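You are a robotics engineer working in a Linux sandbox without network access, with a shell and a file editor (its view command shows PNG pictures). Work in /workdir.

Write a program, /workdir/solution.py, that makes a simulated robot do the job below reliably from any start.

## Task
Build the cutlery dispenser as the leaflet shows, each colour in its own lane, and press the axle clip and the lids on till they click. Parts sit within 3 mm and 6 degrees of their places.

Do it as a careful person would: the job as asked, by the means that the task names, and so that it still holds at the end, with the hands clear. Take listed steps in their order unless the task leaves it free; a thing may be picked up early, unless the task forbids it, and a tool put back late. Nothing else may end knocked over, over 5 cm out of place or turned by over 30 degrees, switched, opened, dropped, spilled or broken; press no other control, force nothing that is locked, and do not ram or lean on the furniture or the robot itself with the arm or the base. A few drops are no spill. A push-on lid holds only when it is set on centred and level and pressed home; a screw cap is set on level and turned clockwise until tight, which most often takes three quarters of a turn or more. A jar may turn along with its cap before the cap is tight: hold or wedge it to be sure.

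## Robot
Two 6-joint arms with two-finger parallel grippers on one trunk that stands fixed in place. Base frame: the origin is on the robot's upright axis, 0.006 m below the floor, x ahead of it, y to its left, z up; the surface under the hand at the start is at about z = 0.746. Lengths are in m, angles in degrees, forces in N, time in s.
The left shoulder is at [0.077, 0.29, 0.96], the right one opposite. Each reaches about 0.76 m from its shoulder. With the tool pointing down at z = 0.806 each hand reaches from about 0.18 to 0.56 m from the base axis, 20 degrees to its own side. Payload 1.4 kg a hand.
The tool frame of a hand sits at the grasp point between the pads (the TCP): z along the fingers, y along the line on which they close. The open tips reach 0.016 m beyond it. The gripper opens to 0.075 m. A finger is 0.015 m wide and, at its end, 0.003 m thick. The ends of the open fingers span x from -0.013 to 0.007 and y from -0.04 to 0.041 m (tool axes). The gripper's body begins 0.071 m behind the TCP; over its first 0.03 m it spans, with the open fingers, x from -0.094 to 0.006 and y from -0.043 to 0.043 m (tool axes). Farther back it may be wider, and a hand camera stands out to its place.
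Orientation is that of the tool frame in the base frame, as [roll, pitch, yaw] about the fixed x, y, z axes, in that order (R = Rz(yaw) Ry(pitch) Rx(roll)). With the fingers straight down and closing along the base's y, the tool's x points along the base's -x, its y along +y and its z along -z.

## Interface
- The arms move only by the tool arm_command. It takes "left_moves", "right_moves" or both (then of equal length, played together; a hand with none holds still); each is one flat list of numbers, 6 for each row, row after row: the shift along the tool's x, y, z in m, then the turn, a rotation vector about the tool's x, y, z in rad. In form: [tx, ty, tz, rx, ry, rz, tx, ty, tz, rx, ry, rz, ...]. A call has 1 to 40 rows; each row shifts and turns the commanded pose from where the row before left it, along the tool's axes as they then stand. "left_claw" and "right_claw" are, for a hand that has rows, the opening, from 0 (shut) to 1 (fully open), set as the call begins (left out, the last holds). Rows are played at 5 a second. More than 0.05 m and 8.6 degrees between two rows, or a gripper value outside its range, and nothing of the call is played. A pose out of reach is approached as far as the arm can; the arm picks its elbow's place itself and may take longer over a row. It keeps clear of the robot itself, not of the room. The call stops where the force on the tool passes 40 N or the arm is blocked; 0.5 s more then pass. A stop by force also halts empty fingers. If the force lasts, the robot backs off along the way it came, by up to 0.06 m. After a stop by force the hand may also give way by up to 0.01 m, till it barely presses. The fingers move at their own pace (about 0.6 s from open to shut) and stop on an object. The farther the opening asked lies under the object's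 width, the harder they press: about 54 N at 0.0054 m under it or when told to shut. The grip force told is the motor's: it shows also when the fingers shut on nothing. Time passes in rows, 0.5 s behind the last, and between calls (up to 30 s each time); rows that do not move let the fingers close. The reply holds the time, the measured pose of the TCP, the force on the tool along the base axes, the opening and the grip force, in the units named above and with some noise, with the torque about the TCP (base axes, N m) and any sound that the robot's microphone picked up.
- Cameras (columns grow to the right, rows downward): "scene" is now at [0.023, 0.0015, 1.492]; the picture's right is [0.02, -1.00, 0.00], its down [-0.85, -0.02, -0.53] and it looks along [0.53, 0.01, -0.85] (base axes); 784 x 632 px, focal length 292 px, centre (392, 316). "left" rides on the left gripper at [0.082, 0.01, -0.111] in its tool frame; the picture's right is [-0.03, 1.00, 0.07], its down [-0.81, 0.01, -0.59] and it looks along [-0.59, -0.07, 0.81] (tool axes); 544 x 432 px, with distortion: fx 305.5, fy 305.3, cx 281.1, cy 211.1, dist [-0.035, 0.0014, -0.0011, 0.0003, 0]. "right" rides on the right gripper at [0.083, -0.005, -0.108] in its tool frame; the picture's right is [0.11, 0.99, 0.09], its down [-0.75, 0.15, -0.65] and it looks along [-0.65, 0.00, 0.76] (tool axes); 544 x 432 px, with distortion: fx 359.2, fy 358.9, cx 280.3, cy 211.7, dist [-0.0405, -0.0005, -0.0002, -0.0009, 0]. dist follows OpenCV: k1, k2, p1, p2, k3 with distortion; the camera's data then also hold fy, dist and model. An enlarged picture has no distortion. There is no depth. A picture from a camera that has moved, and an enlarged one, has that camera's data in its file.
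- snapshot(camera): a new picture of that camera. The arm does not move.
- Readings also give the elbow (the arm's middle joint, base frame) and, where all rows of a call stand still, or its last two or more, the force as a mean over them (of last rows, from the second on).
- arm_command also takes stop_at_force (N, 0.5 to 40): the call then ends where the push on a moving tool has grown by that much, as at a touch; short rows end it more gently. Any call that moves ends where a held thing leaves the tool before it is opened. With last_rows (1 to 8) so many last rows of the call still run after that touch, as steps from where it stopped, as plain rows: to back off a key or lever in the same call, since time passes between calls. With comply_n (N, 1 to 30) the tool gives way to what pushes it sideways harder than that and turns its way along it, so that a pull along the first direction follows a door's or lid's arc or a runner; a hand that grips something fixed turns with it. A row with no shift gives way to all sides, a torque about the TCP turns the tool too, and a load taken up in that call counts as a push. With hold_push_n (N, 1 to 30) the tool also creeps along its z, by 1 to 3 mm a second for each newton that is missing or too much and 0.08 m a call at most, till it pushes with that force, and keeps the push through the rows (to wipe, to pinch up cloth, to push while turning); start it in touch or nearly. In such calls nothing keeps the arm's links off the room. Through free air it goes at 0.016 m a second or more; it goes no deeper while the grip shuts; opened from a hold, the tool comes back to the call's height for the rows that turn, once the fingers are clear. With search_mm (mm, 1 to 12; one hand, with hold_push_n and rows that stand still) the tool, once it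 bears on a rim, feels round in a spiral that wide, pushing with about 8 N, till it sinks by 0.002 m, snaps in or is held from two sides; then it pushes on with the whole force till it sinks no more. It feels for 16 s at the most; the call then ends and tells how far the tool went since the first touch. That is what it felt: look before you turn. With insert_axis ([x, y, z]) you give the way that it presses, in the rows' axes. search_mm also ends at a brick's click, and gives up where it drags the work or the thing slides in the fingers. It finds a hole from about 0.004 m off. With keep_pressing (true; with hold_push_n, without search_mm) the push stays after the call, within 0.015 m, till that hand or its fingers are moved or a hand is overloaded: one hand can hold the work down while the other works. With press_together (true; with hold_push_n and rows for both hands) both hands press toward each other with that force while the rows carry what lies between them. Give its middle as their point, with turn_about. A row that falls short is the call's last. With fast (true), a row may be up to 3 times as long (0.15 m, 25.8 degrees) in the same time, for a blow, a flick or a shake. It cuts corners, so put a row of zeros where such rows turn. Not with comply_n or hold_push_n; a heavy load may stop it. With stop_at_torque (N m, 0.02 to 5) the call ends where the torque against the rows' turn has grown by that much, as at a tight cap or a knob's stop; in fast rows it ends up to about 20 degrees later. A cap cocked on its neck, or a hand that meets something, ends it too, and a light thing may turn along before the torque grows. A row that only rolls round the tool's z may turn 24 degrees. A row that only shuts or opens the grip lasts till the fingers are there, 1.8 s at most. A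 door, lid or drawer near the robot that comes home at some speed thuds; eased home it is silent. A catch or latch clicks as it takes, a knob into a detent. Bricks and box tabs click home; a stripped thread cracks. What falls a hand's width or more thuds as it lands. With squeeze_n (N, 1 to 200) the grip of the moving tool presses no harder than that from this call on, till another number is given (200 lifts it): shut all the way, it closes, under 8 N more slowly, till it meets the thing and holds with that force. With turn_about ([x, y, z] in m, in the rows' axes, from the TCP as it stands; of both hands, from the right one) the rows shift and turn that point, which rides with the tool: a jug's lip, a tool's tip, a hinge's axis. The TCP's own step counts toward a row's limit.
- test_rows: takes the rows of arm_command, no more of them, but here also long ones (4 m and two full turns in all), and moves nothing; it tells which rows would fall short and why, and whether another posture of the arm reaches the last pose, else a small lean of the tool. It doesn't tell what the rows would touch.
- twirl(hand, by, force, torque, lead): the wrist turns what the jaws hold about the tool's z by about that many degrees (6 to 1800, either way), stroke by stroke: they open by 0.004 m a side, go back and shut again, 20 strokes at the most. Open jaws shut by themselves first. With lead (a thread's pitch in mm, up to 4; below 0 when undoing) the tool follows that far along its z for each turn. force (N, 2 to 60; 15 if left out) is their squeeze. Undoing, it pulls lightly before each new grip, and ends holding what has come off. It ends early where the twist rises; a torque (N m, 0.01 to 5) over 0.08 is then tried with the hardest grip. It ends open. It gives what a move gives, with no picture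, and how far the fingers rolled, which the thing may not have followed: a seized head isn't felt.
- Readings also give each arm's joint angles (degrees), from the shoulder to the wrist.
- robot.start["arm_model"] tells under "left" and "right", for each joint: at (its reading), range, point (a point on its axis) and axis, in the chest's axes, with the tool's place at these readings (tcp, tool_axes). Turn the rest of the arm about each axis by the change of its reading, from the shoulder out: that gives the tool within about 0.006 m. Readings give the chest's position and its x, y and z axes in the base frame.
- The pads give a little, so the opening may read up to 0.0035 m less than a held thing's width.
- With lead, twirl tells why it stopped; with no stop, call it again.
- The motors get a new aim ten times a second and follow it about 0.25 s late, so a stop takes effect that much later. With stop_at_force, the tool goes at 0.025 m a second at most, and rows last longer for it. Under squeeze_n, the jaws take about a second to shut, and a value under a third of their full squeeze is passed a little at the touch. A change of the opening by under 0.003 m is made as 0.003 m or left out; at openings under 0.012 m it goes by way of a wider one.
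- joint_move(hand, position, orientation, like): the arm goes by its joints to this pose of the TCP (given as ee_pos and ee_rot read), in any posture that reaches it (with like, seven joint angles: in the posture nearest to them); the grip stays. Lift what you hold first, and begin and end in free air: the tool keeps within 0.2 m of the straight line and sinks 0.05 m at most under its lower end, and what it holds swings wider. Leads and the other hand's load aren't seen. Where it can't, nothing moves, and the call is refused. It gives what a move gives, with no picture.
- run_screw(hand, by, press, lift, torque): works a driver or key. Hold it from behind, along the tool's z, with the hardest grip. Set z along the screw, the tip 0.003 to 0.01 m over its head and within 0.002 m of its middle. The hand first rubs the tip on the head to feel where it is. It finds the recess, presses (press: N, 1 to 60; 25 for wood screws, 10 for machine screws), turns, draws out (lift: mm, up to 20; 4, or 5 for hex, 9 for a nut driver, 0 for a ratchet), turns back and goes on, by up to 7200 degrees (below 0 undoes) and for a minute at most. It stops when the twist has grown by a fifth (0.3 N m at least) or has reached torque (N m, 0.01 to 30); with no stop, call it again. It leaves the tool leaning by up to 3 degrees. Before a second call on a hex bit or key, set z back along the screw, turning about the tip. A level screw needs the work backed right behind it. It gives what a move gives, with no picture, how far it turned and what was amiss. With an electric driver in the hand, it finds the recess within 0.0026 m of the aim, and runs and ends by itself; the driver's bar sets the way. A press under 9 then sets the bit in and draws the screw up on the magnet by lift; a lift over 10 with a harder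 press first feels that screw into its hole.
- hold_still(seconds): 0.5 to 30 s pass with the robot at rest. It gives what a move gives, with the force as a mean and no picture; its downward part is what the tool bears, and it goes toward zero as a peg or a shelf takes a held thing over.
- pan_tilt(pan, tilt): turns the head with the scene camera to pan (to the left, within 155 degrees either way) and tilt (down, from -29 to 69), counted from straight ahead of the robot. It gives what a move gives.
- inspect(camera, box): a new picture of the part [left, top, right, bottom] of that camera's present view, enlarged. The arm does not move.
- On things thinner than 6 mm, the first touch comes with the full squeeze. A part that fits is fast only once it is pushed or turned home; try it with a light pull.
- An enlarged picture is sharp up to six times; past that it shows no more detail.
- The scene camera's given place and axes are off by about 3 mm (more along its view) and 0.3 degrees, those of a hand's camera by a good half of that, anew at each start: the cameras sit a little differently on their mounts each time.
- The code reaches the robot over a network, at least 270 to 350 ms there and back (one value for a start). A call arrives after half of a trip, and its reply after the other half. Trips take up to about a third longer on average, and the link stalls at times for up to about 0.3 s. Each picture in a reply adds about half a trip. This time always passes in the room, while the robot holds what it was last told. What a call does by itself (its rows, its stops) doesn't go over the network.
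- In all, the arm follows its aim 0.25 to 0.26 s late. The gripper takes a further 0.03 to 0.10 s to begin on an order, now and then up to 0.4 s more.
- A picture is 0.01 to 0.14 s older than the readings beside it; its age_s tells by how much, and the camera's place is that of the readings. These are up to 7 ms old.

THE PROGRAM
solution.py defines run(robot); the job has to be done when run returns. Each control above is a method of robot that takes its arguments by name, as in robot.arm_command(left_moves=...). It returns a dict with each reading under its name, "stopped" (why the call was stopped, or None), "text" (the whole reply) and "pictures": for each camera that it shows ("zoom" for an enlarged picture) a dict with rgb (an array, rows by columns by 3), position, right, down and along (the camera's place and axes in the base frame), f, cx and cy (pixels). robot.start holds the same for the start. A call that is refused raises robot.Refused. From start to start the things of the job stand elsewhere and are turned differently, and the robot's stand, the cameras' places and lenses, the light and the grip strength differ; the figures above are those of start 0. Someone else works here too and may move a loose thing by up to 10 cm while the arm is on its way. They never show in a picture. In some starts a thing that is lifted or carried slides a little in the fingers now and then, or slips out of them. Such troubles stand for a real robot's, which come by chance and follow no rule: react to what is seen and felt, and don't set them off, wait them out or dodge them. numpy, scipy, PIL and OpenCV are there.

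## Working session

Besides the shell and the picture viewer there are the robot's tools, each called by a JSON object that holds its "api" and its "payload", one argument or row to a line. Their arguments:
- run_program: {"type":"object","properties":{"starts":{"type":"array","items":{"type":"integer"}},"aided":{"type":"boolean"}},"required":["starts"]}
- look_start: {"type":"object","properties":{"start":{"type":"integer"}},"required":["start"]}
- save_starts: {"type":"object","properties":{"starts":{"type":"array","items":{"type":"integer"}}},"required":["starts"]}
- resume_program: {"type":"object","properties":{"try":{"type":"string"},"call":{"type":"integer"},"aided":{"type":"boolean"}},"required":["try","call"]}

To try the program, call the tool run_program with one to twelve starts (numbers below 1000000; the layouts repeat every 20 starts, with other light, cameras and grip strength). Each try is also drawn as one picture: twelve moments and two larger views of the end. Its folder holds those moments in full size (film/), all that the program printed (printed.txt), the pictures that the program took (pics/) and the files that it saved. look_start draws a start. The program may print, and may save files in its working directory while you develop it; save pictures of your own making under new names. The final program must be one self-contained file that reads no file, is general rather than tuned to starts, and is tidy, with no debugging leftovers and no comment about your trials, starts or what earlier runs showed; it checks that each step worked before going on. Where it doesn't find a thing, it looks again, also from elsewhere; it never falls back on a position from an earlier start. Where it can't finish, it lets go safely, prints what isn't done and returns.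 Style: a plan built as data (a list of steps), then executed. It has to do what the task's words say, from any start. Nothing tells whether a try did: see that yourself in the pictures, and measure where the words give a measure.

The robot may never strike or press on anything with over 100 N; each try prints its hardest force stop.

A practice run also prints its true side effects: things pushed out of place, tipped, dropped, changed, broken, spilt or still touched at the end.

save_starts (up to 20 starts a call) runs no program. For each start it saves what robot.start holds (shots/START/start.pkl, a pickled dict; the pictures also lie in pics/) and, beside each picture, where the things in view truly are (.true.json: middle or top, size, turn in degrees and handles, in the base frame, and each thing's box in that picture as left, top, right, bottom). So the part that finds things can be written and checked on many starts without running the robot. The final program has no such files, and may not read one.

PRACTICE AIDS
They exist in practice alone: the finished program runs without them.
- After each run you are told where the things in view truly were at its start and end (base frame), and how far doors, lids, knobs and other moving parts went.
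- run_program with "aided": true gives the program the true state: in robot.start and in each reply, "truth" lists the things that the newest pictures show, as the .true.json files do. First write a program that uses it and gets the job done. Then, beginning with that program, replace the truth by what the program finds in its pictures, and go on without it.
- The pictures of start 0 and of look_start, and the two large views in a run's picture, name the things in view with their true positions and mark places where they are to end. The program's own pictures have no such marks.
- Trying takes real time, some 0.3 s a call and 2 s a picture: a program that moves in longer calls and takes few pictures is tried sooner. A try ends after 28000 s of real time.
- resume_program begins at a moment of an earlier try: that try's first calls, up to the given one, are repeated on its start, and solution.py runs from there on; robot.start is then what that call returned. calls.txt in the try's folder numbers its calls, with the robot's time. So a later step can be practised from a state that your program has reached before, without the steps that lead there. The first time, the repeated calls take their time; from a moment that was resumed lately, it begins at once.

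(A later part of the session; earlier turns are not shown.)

View /workdir/tmp/m.jpg

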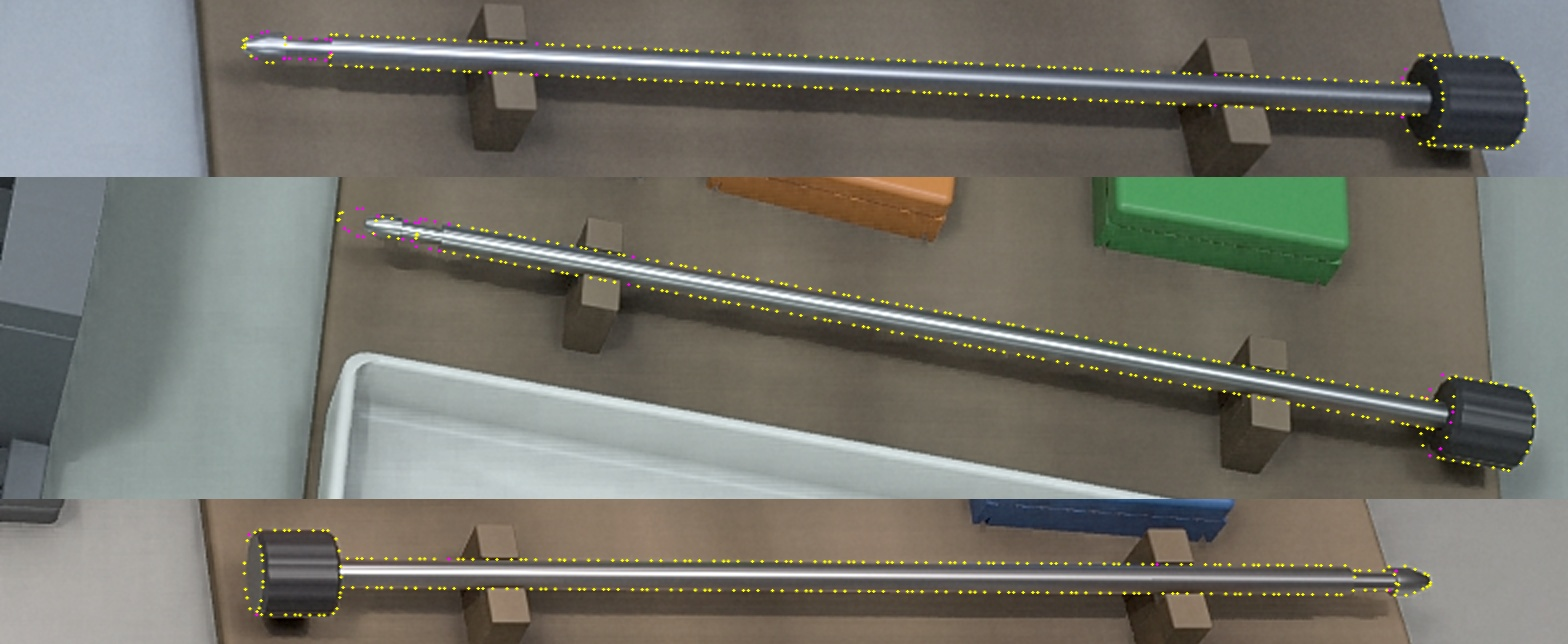

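```bash
cd /workdir && ls . src dev && wc -l src/* && cat src/a_geometry.py src/b_models.py
```

```text
.:
__pycache__
dev
lg
mk.sh
pics
runs
shots
solution.py
src
start0
tmp

dev:
F.json
am.py
am2.py
am3.py
ba.pkl
ba.py
ba2.py
base.py
bp.py
common.py
e1.py
e2.py
e3.py
e4.py
e5.py
ed.py
fing.py
fr.py
fr2.py
fric.py
harness.py
lib.py
mont.py
mv.py
mv2.py
p4.py
pnp.pkl
pr.py
probe.py
r1.py
r2.py
s1.py
shapes.py
t1.py
t2.py
try1.py
v1.py
x.py

src:
a_geometry.py
b_models.py
c_vision.py
d_world.py
e_arm.py
f_planner.py
g_eyes.py
h_builder.py
  228 src/a_geometry.py
  186 src/b_models.py
  298 src/c_vision.py
  324 src/d_world.py
  163 src/e_arm.py
  230 src/f_planner.py
   83 src/g_eyes.py
  333 src/h_builder.py
 1845 total
"""Builds the cutlery dispenser: tray, levers, axle, clip, magazines, lids.

The arms' readings are off by degrees, so every move is steered by sight: the edges of solid
models of the parts are matched with the pictures, and one Kalman filter turns the matches into
the parts' poses, the kit's size and the errors of the arms and cameras.
"""
import functools
import itertools
import math
from dataclasses import dataclass

import cv2
import numpy as np
from scipy.spatial import ConvexHull
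from scipy.spatial.transform import Rotation

cv2.setNumThreads(1)

MM = 0.001
DEG = math.pi / 180
UP = np.array([0.0, 0.0, 1.0])


# ---------------------------------------------------------------- poses

def unit(v):
    v = np.asarray(v, float)
    return v / np.maximum(np.linalg.norm(v, axis=-1, keepdims=True), 1e-12)


def turn(vector):
    return cv2.Rodrigues(np.asarray(vector, float))[0]


def turn_vector(matrix):
    return Rotation.from_matrix(matrix[:3, :3]).as_rotvec()


def pose(rotation=None, position=(0, 0, 0)):
    frame = np.eye(4)
    frame[:3, 3] = position
    if rotation is not None:
        frame[:3, :3] = rotation
    return frame


def shift(x=0.0, y=0.0, z=0.0):
    return pose(None, (x, y, z))


def spin(x=0.0, y=0.0, z=0.0):
    """A turn by a rotation vector that is given in degrees."""
    return pose(turn(np.array([x, y, z]) * DEG))


def inverse(frame):
    return pose(frame[:3, :3].T, -frame[:3, :3].T @ frame[:3, 3])


def carry(frame, points):
    return np.asarray(points, float) @ frame[:3, :3].T + frame[:3, 3]


def from_axes(axes, position):
    u, _, v = np.linalg.svd(np.array(axes, float).T)
    return pose(u @ v, position)


def nudged(frame, step):
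    """The frame after a shift and a turn along its own axes."""
    return frame @ pose(turn(step[3:]), step[:3])


def step_between(a, b):
    local = inverse(a) @ b
    return np.r_[local[:3, 3], turn_vector(local)]


def gap(a, b):
    """Distance and angle between two frames."""
    step = step_between(a, b)
    return np.linalg.norm(step[:3]), np.linalg.norm(step[3:])


def twists(frame):
    """Columns: the motion in the base frame for each small step along the frame's axes."""
    rotation = frame[:3, :3]
    matrix = np.zeros((6, 6))
    matrix[:3, :3] = matrix[3:, 3:] = rotation
    matrix[:3, 3:] = np.cross(frame[:3, 3], rotation.T).T
    return matrix


def heading(frame):
    return math.degrees(math.atan2(frame[1, 0], frame[0, 0]))


# ---------------------------------------------------------------- solid models

def box(x, y, z):
    return np.array(list(itertools.product(x, y, z)), float)


def prism(profile, y):
    """A profile in x and z, drawn out along y."""
    return np.array([(px, py, pz) for px, pz in profile for py in y], float)


def ring(radius, y, x=0.0, z=0.0):
    angles = np.arange(12) * 30 * DEG
    return prism(zip(x + radius * np.cos(angles), z + radius * np.sin(angles)), [y])


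def rod(*stations):
    return np.vstack([ring(radius, y) for y, radius in stations])


def rectangle(x, y, z):
    """The corners, in order, of a flat box."""
    return box(x, y, z)[[0, 1, 3, 2]]


def level(half_x, half_y, z):
    return rectangle((-half_x, half_x), (-half_y, half_y), [z])


def rounded(half_x, half_y, cut, z):
    side = [(half_x, cut - half_y), (half_x, half_y - cut), (half_x - cut, half_y), (cut - half_x, half_y)]
    return np.array([(sign * x, sign * y, z) for sign in (1, -1) for x, y in side])


class Solid:
    """A union of convex pieces, each given by its corners in millimetres."""

    def __init__(self, pieces):
        self.pieces = [np.asarray(piece, float) * MM for piece in pieces]
        self.faces = []
        for piece in self.pieces:
            planes = ConvexHull(piece).equations
            repeated = np.triu(planes[:, :3] @ planes[:, :3].T > 1 - 1e-7, 1).any(0)
            self.faces.append(planes[~repeated])
        self.planes = np.vstack(self.faces).astype(np.float32)
        self.firsts = np.cumsum([0] + [len(faces) for faces in self.faces[:-1]])
        corners = np.vstack(self.pieces)
        self.bounds = box(*zip(corners.min(0), corners.max(0)))
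        self.middle = self.bounds.mean(0)
        self.radius = np.linalg.norm(corners - self.middle, axis=1).max()

    def distance(self, points):
        """A lower bound of each point's distance from the solid; negative inside it."""
        heights = self.planes[:, :3] @ points.T.astype(np.float32) + self.planes[:, 3:]
        return np.maximum.reduceat(heights, self.firsts).min(0)

    def hides(self, eye, points, margin):
        """For each point, whether the solid, grown by the margin, lies between it and the eye."""
        rays = eye - points
        along = np.clip(((self.middle - points) * rays).sum(1) / (rays * rays).sum(1), 0, 1)
        near = np.linalg.norm(points + along[:, None] * rays - self.middle, axis=1) < self.radius + 2 * abs(margin)
        hidden = np.zeros(len(points), bool)
        if near.any():
            heights = self.planes[:, :3] @ points[near].T.astype(np.float32) + self.planes[:, 3:] - np.float32(margin)
            rates = self.planes[:, :3] @ rays[near].T.astype(np.float32)
            rates[rates == 0] = 1e-9
            crossing = -heights / rates
            enter = np.maximum.reduceat(np.where(rates < 0, crossing, 0), self.firsts)
            leave = np.minimum.reduceat(np.where(rates > 0, crossing, 1), self.firsts)
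            hidden[near] = (np.maximum(enter, 0) < np.minimum(leave, 1)).any(0)
        return hidden


class Shape(Solid):
    """A solid with sample points along its edges and along closed lines drawn on it."""

    def __init__(self, pieces, lines=(), spacing=2.0):
        super().__init__(pieces)
        lines = [np.asarray(line, float) * MM for line in lines]
        self.corners = np.vstack(self.pieces + lines)
        self.spacing = spacing * MM
        edges, first = [], 0
        for piece, faces in zip(self.pieces, self.faces):
            on_face = np.abs(piece @ faces[:, :3].T + faces[:, 3]) < 1e-7
            for a, b in itertools.combinations(range(len(piece)), 2):
                shared = np.flatnonzero(on_face[a] & on_face[b])
                if len(shared) == 2:
                    edges.append((first + a, first + b, faces[shared, :3]))
            first += len(piece)
        for line in lines:
            edges += [(first + i, first + (i + 1) % len(line), np.zeros((2, 3))) for i in range(len(line))]
            first += len(line)
        ends = np.array([edge[:2] for edge in edges])
        spans = self.corners[ends[:, 1]] - self.corners[ends[:, 0]]
        counts = np.maximum(1, np.linalg.norm(spans, axis=1) / self.spacing).astype(int)
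        edge = np.repeat(np.arange(len(edges)), counts)
        share = np.concatenate([(np.arange(count) + 0.5) / count for count in counts])
        points = self.corners[ends[edge, 0]] + share[:, None] * spans[edge]
        tangents = unit(spans)[edge]
        normals = np.array([entry[2] for entry in edges])[edge]
        filled = self._filled_around(points, tangents, normals[:, 0])
        drawn = ~normals.any((1, 2))
        keep = drawn | ((filled < 0.9) & (np.abs(filled - 0.5) > 0.03))
        normals[filled > 0.5] = 0
        self.edge, self.ends, self.share = edge[keep], ends[edge][keep], share[keep]
        self.points, self.tangents, self.normals = points[keep], tangents[keep], normals[keep]
        self.smooth = (self.normals[:, 0] * self.normals[:, 1]).sum(1) > 0.85
        long = np.linalg.norm(spans, axis=1)[self.edge] > 0.1
        self.shaft = (long & self.smooth) * 2 * np.hypot(self.points[:, 0], self.points[:, 2])
        self.emphasis = np.minimum(1, 0.03 / np.linalg.norm(spans, axis=1))[self.edge]
        self.rank = np.arange(len(self.points)) * 0.618034 % 1
        self.probes = np.vstack([self.points[self.rank < spacing / 9], np.unique(np.vstack(self.pieces), axis=0)])

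    def clearance(self, other, frames, enough):
        """How far another shape keeps off, up to enough, at each of these frames in this one's axes."""
        room = np.full(len(frames), enough)
        near = self.distance(frames[:, :3, :3] @ other.middle + frames[:, :3, 3]) < 1.1 * other.radius + enough
        if near.any():
            for solid, probes, moves in ((self, other.probes, frames[near]),
                                         (other, self.probes, np.linalg.inv(frames[near]))):
                points = probes @ moves[:, :3, :3].transpose(0, 2, 1) + moves[:, None, :3, 3]
                distances = solid.distance(points.reshape(-1, 3)).reshape(len(moves), -1)
                room[near] = np.minimum(room[near], distances.min(1))
        return room

    def _filled_around(self, points, tangents, across):
        """The share of a small circle round each edge point that lies in the solid."""
        third = np.cross(tangents, across)
        angles = (np.arange(24) + 0.5) * 15 * DEG
        return np.mean([self.distance(points + 0.1 * MM * (math.cos(a) * across + math.sin(a) * third)) < 0
                        for a in angles], axis=0)


# ---------------------------------------------------------------- the kit
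# Millimetres at the kit's nominal size. The stand's x runs to its back, from the lever slots' rear wall.

COLOURS = ("green", "orange", "blue")
LANES = (66.1, 0.0, -66.1)
FRONT, SIDE, DECK, TOP = -33.6, 105.0, 56.0, 77.7
BORE_X, BORE_Z = -9.55, 65.0
POCKET_FRONT, POCKET_BACK = 14.9, 192.5
TRAY_X, TRAY_Z = -65.7, 7.2
MAGAZINE_HEIGHT, LID_HEIGHT, LID_SKIRT, CLIP_HEIGHT, AXLE_LENGTH = 109.4, 15.1, 9.6, 42.0, 227.5


def lane_label(lane):
    """The coloured frame on the stand's front that tells a lane's colour."""
    return rectangle([FRONT], (lane - 23.3, lane + 23.3), (30.7, 53.9))


def stand_shape():
    def between_lanes(half):
        borders = [-SIDE] + [lane + sign * half for lane in LANES[::-1] for sign in (-1, 1)] + [SIDE]
        return zip(borders[::2], borders[1::2])

    wide, walls, rim = (-SIDE, SIDE), (DECK, TOP), (TRAY_Z, 12.2)
    boss = [(0, DECK), (0, TOP), (-17.2, TOP), (FRONT, 64.7), (FRONT, DECK)]
    pieces = [box((FRONT, 198), wide, (0, DECK)), box((0, POCKET_FRONT), wide, walls),
              box((POCKET_BACK, 198), wide, walls), box((-25.4, 6.5), (SIDE, 124), (39.4, 55.1)),
              box((-101.5, FRONT), wide, (0, TRAY_Z)), box((-101.5, -97.8), wide, rim),
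              box((-97.8, FRONT), (97, SIDE), rim), box((-97.8, FRONT), (-97, -SIDE), rim)]
    pieces += [box((POCKET_FRONT, POCKET_BACK), y, walls) for y in between_lanes(22.8)]
    pieces += [prism(boss, y) for y in between_lanes(20.6)]
    pieces += [box((FRONT, -18.9), (lane - 20.6, lane + 20.6), (DECK, 64.5)) for lane in LANES]
    return Shape(pieces, [lane_label(lane) for lane in LANES] + [ring(3.4, y, BORE_X, BORE_Z) for y in wide])


def lever_shape():
    wide = (-20, 20)
    hub = prism(rounded(8.7, 8.7, 3.2, 0)[:, :2], wide)
    return Shape([hub, box((-37.3, -8), wide, (0.2, 6.6)), box((-42.5, -37.3), wide, (0.2, 25))], spacing=1)


def magazine_shape():
    body = np.vstack([level(85.4, 19.6, 0), level(87.7, 21.9, 3), level(87.7, 21.9, MAGAZINE_HEIGHT)])
    windows = [rectangle((-49.7, 49.7), [y], (31.5, 88.1)) for y in (-21.9, 21.9)]
    return Shape([body], [level(86, 20.2, MAGAZINE_HEIGHT)] + windows)


SHAPES = {
    "stand": stand_shape(),
    "lever": lever_shape(),
    "magazine": magazine_shape(),
    "lid": Shape([box((-90.7, 90.7), (-24.8, 24.8), (0, LID_HEIGHT))], spacing=1.5),
    "tray": Shape([np.vstack([rounded(27.9, 94.1, 3.3, 0), rounded(28.9, 95.1, 3.3, 22)])], spacing=1.5),
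    "axle": Shape([rod((-16, 8.7), (0, 8.7)), rod((0, 3), (211, 3)), rod((211, 2), (220, 2)),
                   rod((220, 3), (223.5, 3), (AXLE_LENGTH, 1.2))], spacing=1),
    "clip": Shape([np.vstack([level(10.9, 1, 0), level(10.9, 2.9, 16), level(10.9, 2.9, CLIP_HEIGHT)])], spacing=1),
}

# How high each kind's origin lies over the table as the kit is laid out.
LAID_OUT = {"stand": 0, "lever": 17.2, "magazine": 7.8, "lid": 8.0, "tray": 8.0, "axle": 24.8, "clip": 7.9}

# The rests that stay on the boards when a part is taken.
RESTS = {
    "axle": Shape([box((-12, 12), (y - 6, y + 6), (-17, 5)) for y in (40, 182)]),
    "clip": Shape([box((-13, 13), (sign * 3.3, sign * 13), (0, 14)) for sign in (-1, 1)]),
}


@dataclass(frozen=True)
class Part:
    kind: str
    colour: str = "plain"

    def __str__(self):
        return f"{self.colour} {self.kind}" if self.colour in COLOURS else self.kind

    @property
    def shape(self):
        return SHAPES[self.kind]


STAND, TRAY, AXLE, CLIP = Part("stand"), Part("tray"), Part("axle"), Part("clip", "red")


# ---------------------------------------------------------------- the robot's body

SIDES = ("left", "right")
JOINTS = [0, 1, 3, 4, 5, 6]
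FULL_OPENING = 0.075
FINGER_SECTIONS = (  # z, x from and to, inner and outer face
    (16, -4, 5.6, 0, 2.8), (7.1, -13.6, 5.9, 0.1, 4.2), (-10.5, -28.7, 5.9, 0.8, 7.5), (-64.4, -78.4, 6.7, 4.5, 28.9))


def other(side):
    return SIDES[1 - SIDES.index(side)]


def finger_shape(sign):
    sections = [box((x0, x1), (sign * inner, sign * outer), [z]) for z, x0, x1, inner, outer in FINGER_SECTIONS]
    return Shape([np.vstack(pair) for pair in zip(sections, sections[1:])], spacing=1)


FINGERS = {sign: finger_shape(sign) for sign in (1, -1)}
PALM = Shape([box((-94, 8), (-52, 52), (-103, -62)), box((-76, -12), (-32, 32), (-200, -103)),
              prism([(-12, -108), (-12, -140), (85, -130), (85, -112)], (-8, 8))], spacing=6)
RAIL = Solid([box((-94, 9), (-75, 75), (-100, -58))])
CAMERA_CASE = Shape([box((-14, 14), (-13, 13), (-24, 1))], spacing=6)
PEDESTAL = Shape([box((-100, 178), (-450, 450), (500, 856))]
                 + [box((0, 122), (y - 55, y + 55), (850, 1010)) for y in (-300, 300)], spacing=12)
LIMBS = {  # by joint, from that joint's point in the home posture
    1: Shape([box((-40, 40), (-48, 48), (-40, 305))], spacing=9),
    2: Shape([box((-40, 280), (-42, 42), (20, 98))], spacing=9),
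    3: Shape([box((-35, 100), (-36, 36), (-108, 35))], spacing=9),
}


def hand_at(position, yaw=0.0, tilt=0.0):
    """A tool frame with the fingers down, tilted outward and then turned about the upright."""
    return shift(*position) @ spin(z=yaw) @ spin(y=180 - tilt)


class Chain:
    """An arm's geometry: a swivel, three parallel hinges, a side hinge and a roll."""

    HOME = np.radians([0, 0, 90, 90, 90, 0])
    STRAIGHT_ELBOW = 20 * DEG

    def __init__(self, model, chest):
        self.limits = np.radians(model["range"])[JOINTS]
        self.limits[2, 0] = self.STRAIGHT_ELBOW
        self.axes = unit(np.array(model["axis"])[JOINTS])
        self.points = np.array(model["point"])[JOINTS] + chest
        homing = self.links(2 * self.HOME - np.radians(model["at"])[JOINTS])
        self.axes, self.points = self._hinges(homing)
        self.home_tool = homing[-1] @ from_axes(model["tool_axes"], np.add(model["tcp"], chest))

    def _hinges(self, links):
        return (np.einsum("nij,nj->ni", links[:, :3, :3], self.axes),
                np.einsum("nij,nj->ni", links[:, :3, :3], self.points) + links[:, :3, 3])

    def links(self, angles):
        """How each link has moved from the home posture, for one posture or many."""
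        vectors = (angles - self.HOME)[..., None] * self.axes
        moves = np.tile(np.eye(4), vectors.shape[:-1] + (1, 1))
        moves[..., :3, :3] = Rotation.from_rotvec(vectors.reshape(-1, 3)).as_matrix().reshape(vectors.shape + (3,))
        moves[..., :3, 3] = self.points - np.einsum("...nij,nj->...ni", moves[..., :3, :3], self.points)
        for joint in range(1, 6):
            moves[..., joint, :, :] = moves[..., joint - 1, :, :] @ moves[..., joint, :, :]
        return moves

    def tool(self, angles):
        return self.links(angles)[..., -1, :, :] @ self.home_tool

    def screws(self, angles):
        """Columns: the tool's motion in the base frame for each joint."""
        axes, points = self._hinges(self.links(angles))
        return np.vstack([np.cross(points, axes).T, axes.T])

    def solve(self, frames):
        """The posture for one tool frame or many; not a number where it is too far."""
        def lean(vector):
            return math.atan2(vector[0], vector[2])

        swivel, shoulder, elbow, wrist, knuckle, _ = self.points
        upper, fore, drop = elbow - shoulder, wrist - elbow, wrist[2] - knuckle[2]
        moves = frames @ inverse(self.home_tool)
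        centre = moves[..., :3, :3] @ (wrist - drop * UP) + moves[..., :3, 3] - swivel
        bearing = np.arctan2(centre[..., 1], centre[..., 0])
        rest = Rotation.from_rotvec(-bearing[..., None] * UP).as_matrix() @ moves[..., :3, :3]
        pitch = np.arctan2(rest[..., 0, 2], rest[..., 2, 2])
        out = np.hypot(centre[..., 0], centre[..., 1]) + drop * np.sin(pitch) - (shoulder - swivel)[0]
        high = centre[..., 2] + drop * np.cos(pitch) - (shoulder - swivel)[2]
        a, b = np.linalg.norm(upper), np.linalg.norm(fore)
        cosine = (out ** 2 + high ** 2 - a * a - b * b) / (2 * a * b)
        bend = np.arccos(np.where(np.abs(cosine) < 1, cosine, np.nan))
        lift = np.arctan2(out, high) - np.arctan2(b * np.sin(bend), a + b * cosine) - lean(upper)
        bend = bend + lean(upper) - lean(fore)
        turns = np.stack([bearing, lift, bend, pitch - lift - bend, -np.arcsin(np.clip(rest[..., 1, 2], -1, 1)),
                          np.arctan2(rest[..., 1, 0], rest[..., 1, 1])], axis=-1)
        return self.HOME + turns * np.sign(self.axes.sum(1))

    def slack(self, angles):
        """How many degrees each posture keeps from the joints' limits."""
        room = np.minimum(angles - self.limits[:, 0], self.limits[:, 1] - angles).min(-1) / DEG
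        return np.nan_to_num(room, nan=-90.0)
```

```bash
cd /workdir && cat src/c_vision.py src/g_eyes.py; cat dev/x.py
```

```text
# ---------------------------------------------------------------- pictures

HUES = {"green": (135, 38, 0.30), "orange": (25, 17, 0.55), "blue": (213, 24, 0.45), "red": (352, 15, 0.40)}
DIRECTIONS = 8
WORK_AREA = box((0.24, 0.8), (-0.64, 0.64), (0.73, 0.86))


def ramp(values, low, high):
    return np.clip((values - low) / (high - low), 0, 1)


def camera_frame(picture):
    return from_axes([picture["right"], picture["down"], picture["along"]], picture["position"])


class View:
    """A picture without distortion, with the maps of colour and edges that are made from it."""

    def __init__(self, camera, picture):
        self.camera = camera
        self.given = camera_frame(picture)
        self.focal = float(picture["f"])
        self.centre = np.array([picture["cx"], picture["cy"]], float) - 0.5
        self.rgb = np.ascontiguousarray(picture["rgb"], np.uint8)
        if picture.get("dist") is not None:
            lens = np.array([[self.focal, 0, self.centre[0]], [0, picture["fy"], self.centre[1]], [0, 0, 1]])
            plain = lens.copy()
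            plain[1, 1] = self.focal
            self.rgb = cv2.undistort(self.rgb, lens, np.array(picture["dist"], float), None, plain)
        self.size = np.array(self.rgb.shape[1::-1])
        smooth = cv2.GaussianBlur(self.rgb.astype(np.float32), (0, 0), 0.8)
        self.tone = np.sqrt(smooth + 4)
        self.hsv = cv2.split(cv2.cvtColor(smooth, cv2.COLOR_RGB2HSV))
        self._tints = {}

    def project(self, points):
        """Pixels of points that are given in the camera's axes."""
        return self.focal * points[..., :2] / np.maximum(points[..., 2:], 1e-3) + self.centre

    def rays(self, pixels):
        pixels = np.asarray(pixels, float)
        return np.concatenate([(pixels - self.centre) / self.focal, np.ones(pixels.shape[:-1] + (1,))], -1)

    def shows(self, pixels, border=4):
        return ((pixels > border) & (pixels < self.size - 1 - border)).all(-1)

    def tint(self, colour):
        """How well each pixel has that colour, from 0 to 1; "plain" is none of the strong colours."""
        if colour not in self._tints:
            hue, saturation, value = self.hsv
            if colour == "plain":
                match = 1 - ramp(saturation, 0.45, 0.65) * ramp(value * saturation, 25, 45)
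            else:
                middle, width, least = HUES[colour]
                off = np.abs(hue - middle)
                match = (ramp(np.minimum(off, 360 - off), width + 6, width - 4)
                         * ramp(saturation, least - 0.08, least + 0.08) * ramp(value * saturation, 6, 16))
            self._tints[colour] = match.astype(np.float32)
        return self._tints[colour]

    def edges(self):
        """The edge pixels and the way that each of them faces."""
        dx, dy = (cv2.Sobel(self.tone, cv2.CV_32F, *order, scale=25) for order in ((1, 0), (0, 1)))
        on_edge = cv2.Canny(dx.astype(np.int16), dy.astype(np.int16), 18, 36, L2gradient=True) > 0
        sine, cosine = (cv2.blur(term.sum(2), (3, 3))[on_edge] for term in (2 * dx * dy, dx * dx - dy * dy))
        return np.argwhere(on_edge)[:, ::-1], np.arctan2(sine, cosine) / 2

    def reaches(self):
        """For each of some directions, how far each pixel is from an edge that faces that way."""
        pixels, facing = self.edges
        blanks = np.ones((DIRECTIONS, *self.rgb.shape[:2]), np.uint8)
        for index, blank in enumerate(blanks):
            like = np.abs((facing / math.pi * DIRECTIONS - index + DIRECTIONS / 2) % DIRECTIONS - DIRECTIONS / 2) < 0.9
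            blank[pixels[like, 1], pixels[like, 0]] = 0
        return np.array([cv2.distanceTransform(blank, cv2.DIST_L2, 3) for blank in blanks])


def read_at(image, pixels):
    grid = pixels.reshape(len(pixels), -1, 2).astype(np.float32)
    values = cv2.remap(image, grid, None, cv2.INTER_LINEAR, borderMode=cv2.BORDER_REPLICATE)
    return values.reshape(pixels.shape[:-1] + image.shape[2:])


class Outline:
    """The edge points of one shape that a view should show, and how they move with the shape."""

    def __init__(self, view, eye, shape, frame, scale, colour, hidden, pitch=5.0):
        self.view, self.colour = view, colour
        to_camera = inverse(eye) @ frame
        local = carry(to_camera, shape.points * scale)
        pixels = view.project(local)
        run = view.project(local + shape.tangents @ to_camera[:3, :3].T * shape.spacing * scale) - pixels
        length = np.linalg.norm(run, axis=1)
        own_eye = carry(inverse(frame), eye[:3, 3]) / scale
        facing = np.einsum("nkj,nj->nk", shape.normals, unit(own_eye - shape.points))
        rim = facing[:, 0] * facing[:, 1] < 0
        chosen = np.flatnonzero((local[:, 2] > 0.03) & view.shows(pixels) & (shape.rank < length / pitch)
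                                & (facing.max(1) >= 0) & (rim | ~shape.smooth))
        chosen = chosen[~shape.hides(own_eye, shape.points[chosen], -0.05 * MM)]
        chosen = chosen[~hidden(carry(frame, shape.points[chosen] * scale))]
        self.chosen, self.edge = chosen, shape.edge[chosen]
        self.pixels, self.along = pixels[chosen], unit(run[chosen])
        self.across = self.along[:, ::-1] * [1, -1]
        local = local[chosen]
        self.pixel_size = local[:, 2] / view.focal
        axes = eye[:3, :3].T
        by_shift = (axes[:2] - (local[:, :2] / local[:, 2:])[:, :, None] * axes[2]) / self.pixel_size[:, None, None]
        points = self.points = carry(eye, local)
        by_scale = by_shift @ (points - frame[:3, 3])[:, :, None]
        self.motion = np.concatenate([by_shift, np.cross(points[:, None], by_shift), by_scale], axis=2)
        outward = np.einsum("nij,nj->ni", by_shift, shape.normals[chosen].sum(1) @ frame[:3, :3].T)
        self.across[(outward * self.across).sum(1) < 0] *= -1
        self.rim = rim[chosen]
        self.bar = shape.shaft[chosen] * scale / self.pixel_size
        self.slope = np.einsum("ni,nij->nj", self.across, self.motion)
        self.offsets = self.strengths = None
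        # Short edges and those of a rare direction, like the ends of a rod, count for more.
        directions = self.across.T @ self.across / max(len(chosen), 1) + 0.05 * np.eye(2)
        self.worth = np.sqrt((self.across @ np.linalg.inv(directions) * self.across).sum(1) * shape.emphasis[chosen])

    def __len__(self):
        return len(self.chosen)

    def find_edges(self, reach):
        """Notes the likeliest edges of the picture on a line across each point."""
        steps = np.arange(-reach - 3, reach + 4)
        line = self.pixels[:, None] + steps[:, None] * self.across[:, None]
        contrast = self._contrast(line, slice(None), (-2, 0, 2))
        if self.bar.any():
            contrast[self.bar > 0] = self._bar_contrast(line, self.bar > 0)
        before, here, after = contrast[:, 1:-3], contrast[:, 2:-2], contrast[:, 3:-1]
        strongest = cv2.dilate(contrast, np.ones((1, 7), np.uint8))[:, 2:-2]
        strength = ((here >= before) & (here > after)) * ramp(here, 0.12, 0.6) * ramp(here / (strongest + 1e-6), 0.2, 0.7)
        tint = read_at(self.view.tint(self.colour), line)
        inner, outer = tint[:, 1:-5], tint[:, 5:-1]
        strength *= 0.05 + 0.95 * np.where(self.rim[:, None], np.maximum(inner, tint[:, :-6]), np.maximum(inner, outer))
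        offsets = steps[3:-3] + 0.5 * (before - after) / np.minimum(before - 2 * here + after, -1e-6)
        best = np.argsort(-strength * (1 - 0.5 * np.abs(steps[3:-3]) / reach), axis=1)[:, :4]
        self.offsets = np.clip(np.take_along_axis(offsets, best, 1), -reach - 1, reach + 1)
        self.strengths = np.take_along_axis(strength, best, 1)

    def _contrast(self, line, which, sideways, inward=0.0):
        line = line[which] - np.reshape(inward, (-1, 1, 1)) * self.across[which, None]
        profile = np.mean([read_at(self.view.tone, line + k * self.along[which, None]) for k in sideways], axis=0)
        return np.linalg.norm(profile[:, 2:] - profile[:, :-2], axis=2)

    def _bar_contrast(self, line, which):
        """A shiny rod's outline is faint: it shows as a streaked band of known width on calm ground."""
        width = self.bar[which]

        def streaks(*depths):
            return np.mean([np.tanh(self._contrast(line, which, range(-6, 7, 3), depth) / 0.7) for depth in depths], axis=0)

        borders, inside = streaks(0, width), streaks(*np.outer(np.linspace(0.1, 0.9, 7), width))
        return np.maximum(0.4 * borders + inside - 0.8 * streaks(-3.5, -2.5, width + 2.5, width + 3.5) - 0.3, 0)

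    def blur(self):
        """How far, in pixels, a true edge may lie from the model's."""
        return np.hypot(0.7, 0.25 * MM / self.pixel_size)

    def match(self, expected, spread):
        """For each point: where its edge lies, and how sure it is that there is one."""
        width = np.hypot(self.blur(), spread)[:, None]
        votes = self.strengths * np.exp(-0.5 * ((self.offsets - np.reshape(expected, (-1, 1))) / width) ** 2)
        best = votes.argmax(1)[:, None]
        vote = np.take_along_axis(votes, best, 1)[:, 0]
        return np.take_along_axis(self.offsets, best, 1)[:, 0], vote / (vote + 0.12)

    def evidence(self, motion, spread):
        """What the edges tell of the shape's motion and growth: information, its pull, and the match."""
        offsets, sureness = self.match(self.slope @ motion, spread)
        weighted = self.slope.T * (0.3 * sureness / (self.blur() ** 2 + spread ** 2))
        information = weighted @ self.slope
        # However many points agree, model and lens leave some doubt about the whole.
        middle = self.points.mean(0)
        floor = math.hypot(0.12 * MM, 0.25 * np.median(self.pixel_size))
        extent = np.linalg.norm(self.points - middle, axis=1).mean()
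        root = np.diag([1.0] * 6 + [1.5 * floor / extent])
        root[:6, :6] = twists(shift(*middle)) * np.repeat([floor, floor / extent], 3)
        softening = np.linalg.inv(np.eye(7) + information @ root @ root.T)
        return softening @ information, softening @ weighted @ offsets, np.average(sureness, weights=self.worth)


def search(outlines, motions, rng):
    """The guess, in standard deviations along the motions' axes, that lays the outlines on edges."""
    view = outlines[0].view
    pixels = np.vstack([outline.pixels for outline in outlines])
    across = np.vstack([outline.across for outline in outlines])
    colours = sorted({outline.colour for outline in outlines})
    colour = np.concatenate([np.full(len(outline), colours.index(outline.colour)) for outline in outlines])
    inset = np.concatenate([outline.rim for outline in outlines])[:, None] * across * 2
    worth = np.cumsum(np.concatenate([outline.worth for outline in outlines]))
    some = np.searchsorted(worth, (np.arange(220) + 0.5) / 220 * worth[-1])
    motion = np.vstack(motions)[some].reshape(2 * len(some), -1)
    _, sizes, axes = np.linalg.svd(motion / math.sqrt(len(some)), full_matrices=False)
    axes, sizes = axes[sizes > 0.7], sizes[sizes > 0.7]
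    if not len(sizes):
        return np.zeros(motion.shape[1])
    motion = (axes @ motion.T).astype(np.float32)
    pixels, inset, colour = pixels[some].astype(np.float32) + 0.5, inset[some].astype(np.float32), colour[some]
    facing = np.rint(np.arctan2(across[some, 1], across[some, 0]) / math.pi * DIRECTIONS).astype(int) % DIRECTIONS
    reaches, tints = view.reaches, np.stack([view.tint(name) for name in colours])
    width, height = view.size

    def look_up(maps, layer, at):
        column = np.clip(at[..., 0].astype(np.int32), 0, width - 1)
        row = np.clip(at[..., 1].astype(np.int32), 0, height - 1)
        return maps.ravel()[(layer * height + row) * width + column]

    def cost(guesses, slack):
        at = pixels + (guesses.astype(np.float32) @ motion).reshape(len(guesses), -1, 2)
        miss = np.minimum(look_up(reaches, facing, at) / slack, 1) + 0.5 * (1 - look_up(tints, colour, at - inset))
        return miss.mean(1) + 0.004 * (guesses ** 2).sum(1)

    count = int(np.clip(120 * sizes[0], 300, 3000))
    guesses = np.vstack([np.zeros(len(sizes)), rng.normal(size=(count, len(sizes))) * rng.uniform(0.4, 1.4, (count, 1))])
    stride = max(0.3 * sizes[0], 2.0)
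    while True:
        best = guesses[np.argsort(cost(guesses, 2.5 + 1.5 * stride))[:30]]
        if stride < 0.6:
            return best[0] @ axes
        noise = rng.normal(size=(450, len(sizes))) * np.minimum(stride / sizes, 0.6) * rng.uniform(0.2, 1, (450, 1))
        guesses = np.vstack([best, np.repeat(best, 15, axis=0) + noise])
        stride *= 0.75


def at_height(view, eye, pixels, heights):
    """Where the rays through these pixels pass those heights."""
    rays = view.rays(pixels) @ eye[:3, :3].T
    return eye[:3, 3] + rays * ((heights - eye[2, 3]) / np.minimum(rays[:, 2], -1e-3))[:, None]


def edge_guesses(view, eye, points, tangents, tint, count, rng):
    """Places (x, y, heading) that each lay one of a model's level edges on an edge of the picture."""
    pixels, facing = view.edges
    tinted = np.flatnonzero(tint[pixels[:, 1], pixels[:, 0]] > 0.5)
    seen = rng.choice(tinted, min(count, 15 * len(tinted)))
    own = rng.choice(np.flatnonzero(np.abs(tangents[:, 2]) < 0.3), len(seen))
    along = np.c_[-np.sin(facing[seen]), np.cos(facing[seen])] * rng.choice([-1, 1], (len(seen), 1))
    spots, ahead = (at_height(view, eye, at, points[own, 2]) for at in (pixels[seen], pixels[seen] + along))
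    angles = np.arctan2(*(ahead - spots).T[1::-1]) - np.arctan2(*tangents[own].T[1::-1])
    origins = spots @ [1, 1j, 0] - np.exp(1j * angles) * (points[own] @ [1, 1j, 0])
    inside = ((spots > WORK_AREA.min(0)) & (spots < WORK_AREA.max(0)))[:, :2].all(1)
    return np.c_[origins.real, origins.imag, angles][inside]


def scan(view, eye, part, lying, scale, turned, tint, rng):
    """The likeliest few places (x, y, heading) of a part that lies as that frame does, moved about."""
    shape = part.shape
    above = carry(inverse(lying), lying[:3, 3] + [-0.4, 0, 1])
    open_edges = np.flatnonzero(shape.normals.any((1, 2)) & ~shape.hides(above, shape.points, -0.05 * MM)
                                & (~shape.smooth | ((shape.normals @ unit(above)).prod(1) < 0)))
    emphasis = np.cumsum(np.sqrt(shape.emphasis[open_edges]))
    some = open_edges[np.searchsorted(emphasis, (np.arange(70) + 0.5) / 70 * emphasis[-1])]
    upright = lying[:3, :3].T
    points = shape.points[some] * scale @ upright + lying[2, 3] * UP
    ends = np.c_[np.vstack([points, points + shape.tangents[some] @ upright * MM]), np.ones(2 * len(some))]
    normals = shape.normals[some] @ upright
    reaches, near_tint = view.reaches, cv2.dilate(tint, np.ones((3, 3), np.uint8))
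    middle_of_tint = cv2.erode(tint, np.ones((5, 5), np.uint8)) * (part.colour != "plain")

    def cost(places, slack):
        frames = np.tile(np.eye(4), (len(places), 1, 1))
        frames[:, :3, :3] = Rotation.from_rotvec(places[:, 2:] * UP).as_matrix()
        frames[:, :2, 3] = places[:, :2]
        local = ends.astype(np.float32) @ (inverse(eye) @ frames)[:, :3].transpose(0, 2, 1).astype(np.float32)
        pixels, ahead = np.split(view.project(local), 2, axis=1)
        run = ahead - pixels
        facing = np.rint(np.arctan2(-run[..., 0], run[..., 1]) / math.pi * DIRECTIONS).astype(int) % DIRECTIONS
        toward = np.einsum("gi,gij->gj", eye[:3, 3] - lying[2, 3] * UP - frames[:, :3, 3], frames[:, :3, :3])
        first, second = toward @ normals[:, 0].T > 0, toward @ normals[:, 1].T > 0
        column, row = np.clip(pixels + 0.5, 0, view.size - 1).astype(int).transpose(2, 0, 1)
        miss = (np.minimum(reaches[facing, row, column] / slack, 1) + 1 - near_tint[row, column]
                + (first != second) * middle_of_tint[row, column])
        miss[~view.shows(pixels)] = 1.2
        return (miss * (first | second)).sum(1) / np.maximum((first | second).sum(1), 1)

    guesses = edge_guesses(view, eye, points, shape.tangents[some] @ upright, near_tint, 60000, rng)
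    guesses = guesses[np.cos(guesses[:, 2]) >= math.cos(turned * DEG)][:60000 if part.colour == "plain" else 5000]
    if len(guesses) < 50:
        return []
    pixel = (eye[2, 3] - lying[2, 3]) / view.focal
    units = np.array([pixel, pixel, 1.5 * pixel / shape.radius])
    costs = np.concatenate([cost(chunk, 9) for chunk in np.array_split(guesses, 1 + len(guesses) // 3000)])
    places = guesses[np.argsort(costs)[:200]]
    for stride, kept in ((4, 200), (3, 150), (2.5, 100), (2, 70), (1.5, 50), (1, 50), (0.6, 50)):
        tries = places[:, None] + rng.normal(size=(len(places), 16, 3)) * units * stride * (np.arange(16) > 0)[:, None]
        costs = cost(tries.reshape(-1, 3), 2 + 1.5 * stride).reshape(len(places), -1)
        places = tries[np.arange(len(places)), costs.argmin(1)][np.argsort(costs.min(1))[:kept]]
    distinct = []
    for place in places:
        if all(np.abs((place - known) / units).max() > 4 for known in distinct):
            distinct.append(place)
    return [shift(x, y) @ spin(z=angle / DEG) @ lying for x, y, angle in distinct[:6]]


# ---------------------------------------------------------------- looking

class Eyes:
    """Takes pictures and brings what they show into the world."""

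    def __init__(self, robot, world):
        self.robot, self.world = robot, world
        self.whole = {camera: View(camera, picture) for camera, picture in robot.start["pictures"].items()}

    def view(self, camera, points=None):
        """A new picture, enlarged to the neighbourhood of these points if there are any."""
        picture, whole = None, self.whole[camera]
        if points is not None:
            local = carry(inverse(self.world.frame(f"{camera} camera")), points)
            pixels, border = whole.project(local), 0.018 * whole.focal / np.maximum(local[:, 2:], 0.05)
            low, high = np.maximum((pixels - border).min(0), 0), np.minimum((pixels + border).max(0), whole.size)
            share = max(((high - low) / whole.size).max(), 1 / 6)
            if share < 0.8:
                corner = np.clip((low + high - share * whole.size) / 2, 0, (1 - share) * whole.size)
                part = np.r_[corner, corner + share * whole.size].tolist()
                picture = self.robot.inspect(camera=camera, box=part)["pictures"]["zoom"]
        view = View(camera, picture or self.robot.snapshot(camera=camera)["pictures"][camera])
        self.world.read_view(view)
        return view

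    def corners(self, part):
        return carry(self.world.frame(part), part.shape.bounds * self.world.scale)

    def match(self, view, part):
        """How well the part's model fits the picture, or None if it is out of sight."""
        return self.world.fit(view, [part]).get(part)

    def rematch(self, view, part, sigmas, axes=None):
        """Matches a part that has most likely stayed where it was, but may have moved by that much."""
        world = self.world
        before = world.value, world.covariance.copy()
        stayed = self.match(view, part)
        if stayed is None:
            return None
        after, (world.value, world.covariance) = (world.value, world.covariance), before
        world.unsettle(part, sigmas, axes)
        moved = self.match(view, part) or 0
        if moved > max(stayed + 0.04, world.GOOD_MATCH):
            return moved
        world.value, world.covariance = after
        return stayed

    def overview(self):
        """Overlapping pictures of the whole work area."""
        return [self.view("scene", box((0.28, 0.75), (y - 0.27, y + 0.27), (0.74, 0.8))) for y in (0.33, 0, -0.33)]

    def locate(self, part, views, turned):
        """Seeks a part that lies as it was laid out, and checks the best finds in close-ups."""
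        world = self.world
        lying = shift(z=world.frame("table")[2, 3] + LAID_OUT[part.kind] * world.scale * MM)
        finds = sorted((find for view in views for find in world.spot(view, part, lying, turned)), key=lambda find: -find[0])
        checked = []
        for score, frame in finds[:6]:
            if score > max(0.4, finds[0][0] - 0.12) and all(gap(frame, known)[0] > 0.008 for _, known, _ in checked):
                world.place(part, frame, FOUND)
                view = self.view("scene", self.corners(part))
                checked.append((world.fit(view, [part], keep=False).get(part, 0), frame, view))
        world.forget(part)
        score, frame, view = max(checked, key=lambda find: find[0], default=(0, None, None))
        if score > world.GOOD_MATCH:
            world.place(part, frame, FOUND)
            self.match(view, part)
        return part in world.parts

    def lanes(self):
        """Each colour's lane, read from the labels on the stand."""
        world = self.world
        labels = [carry(world.frame(STAND), lane_label(lane) * world.scale * MM) for lane in LANES]
        view = self.view("scene", np.vstack(labels))
        votes = {}
        for lane, label in zip(LANES, labels):
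            pixels = np.rint(view.project(carry(inverse(world.frame("scene camera")), label))).astype(np.int32)
            inside = cv2.fillConvexPoly(np.zeros(view.rgb.shape[:2], np.uint8), pixels, 1) > 0
            votes.update({(colour, lane): view.tint(colour)[inside].mean() for colour in COLOURS})
        orders = [dict(zip(order, LANES)) for order in itertools.permutations(COLOURS)]
        return max(orders, key=lambda order: sum(votes[pair] for pair in order.items()))
from r1 import *
ims=[]
for run,lay in (('016_start22',2),('015_start27',7),('016_start20',0),('013_start22',2)):
    t=load(lay)[1]; B,s=truth_frames(t['things'] if isinstance(t,dict) else t)
    V=[load_view(run,k) for k in(2,3,4)]; n,w=load_world(run,17); w.forget(AXLE); t0=time.time()
    lying = shift(z=w.frame("table")[2, 3] + LAID_OUT['axle'] * w.scale * MM)
    F=sorted((f for v in V for f in w.spot(v,AXLE,lying,180)),key=lambda f:-f[0]); print(run,round(time.time()-t0,1),[('%.2f'%s,int(gap(f,B[AXLE])[0]/MM)) for s,f in F[:7]])
    w.place(AXLE,B[AXLE],FOUND*2); v=load_view(run,16 if lay==0 else 15); print(w.fit(V[2],[AXLE]),w.fit(v,[AXLE])); o=w.outline(v,AXLE,w.solids()); o.find_edges(5); im=draw(v,[o],2)
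    lo=(o.pixels.min(0)*2-30).astype(int).clip(0); hi=(o.pixels.max(0)*2+30).astype(int); ims.append(im[lo[1]:hi[1]])
cv2.imwrite('../tmp/m.jpg',np.vstack(ims[:3]))
```

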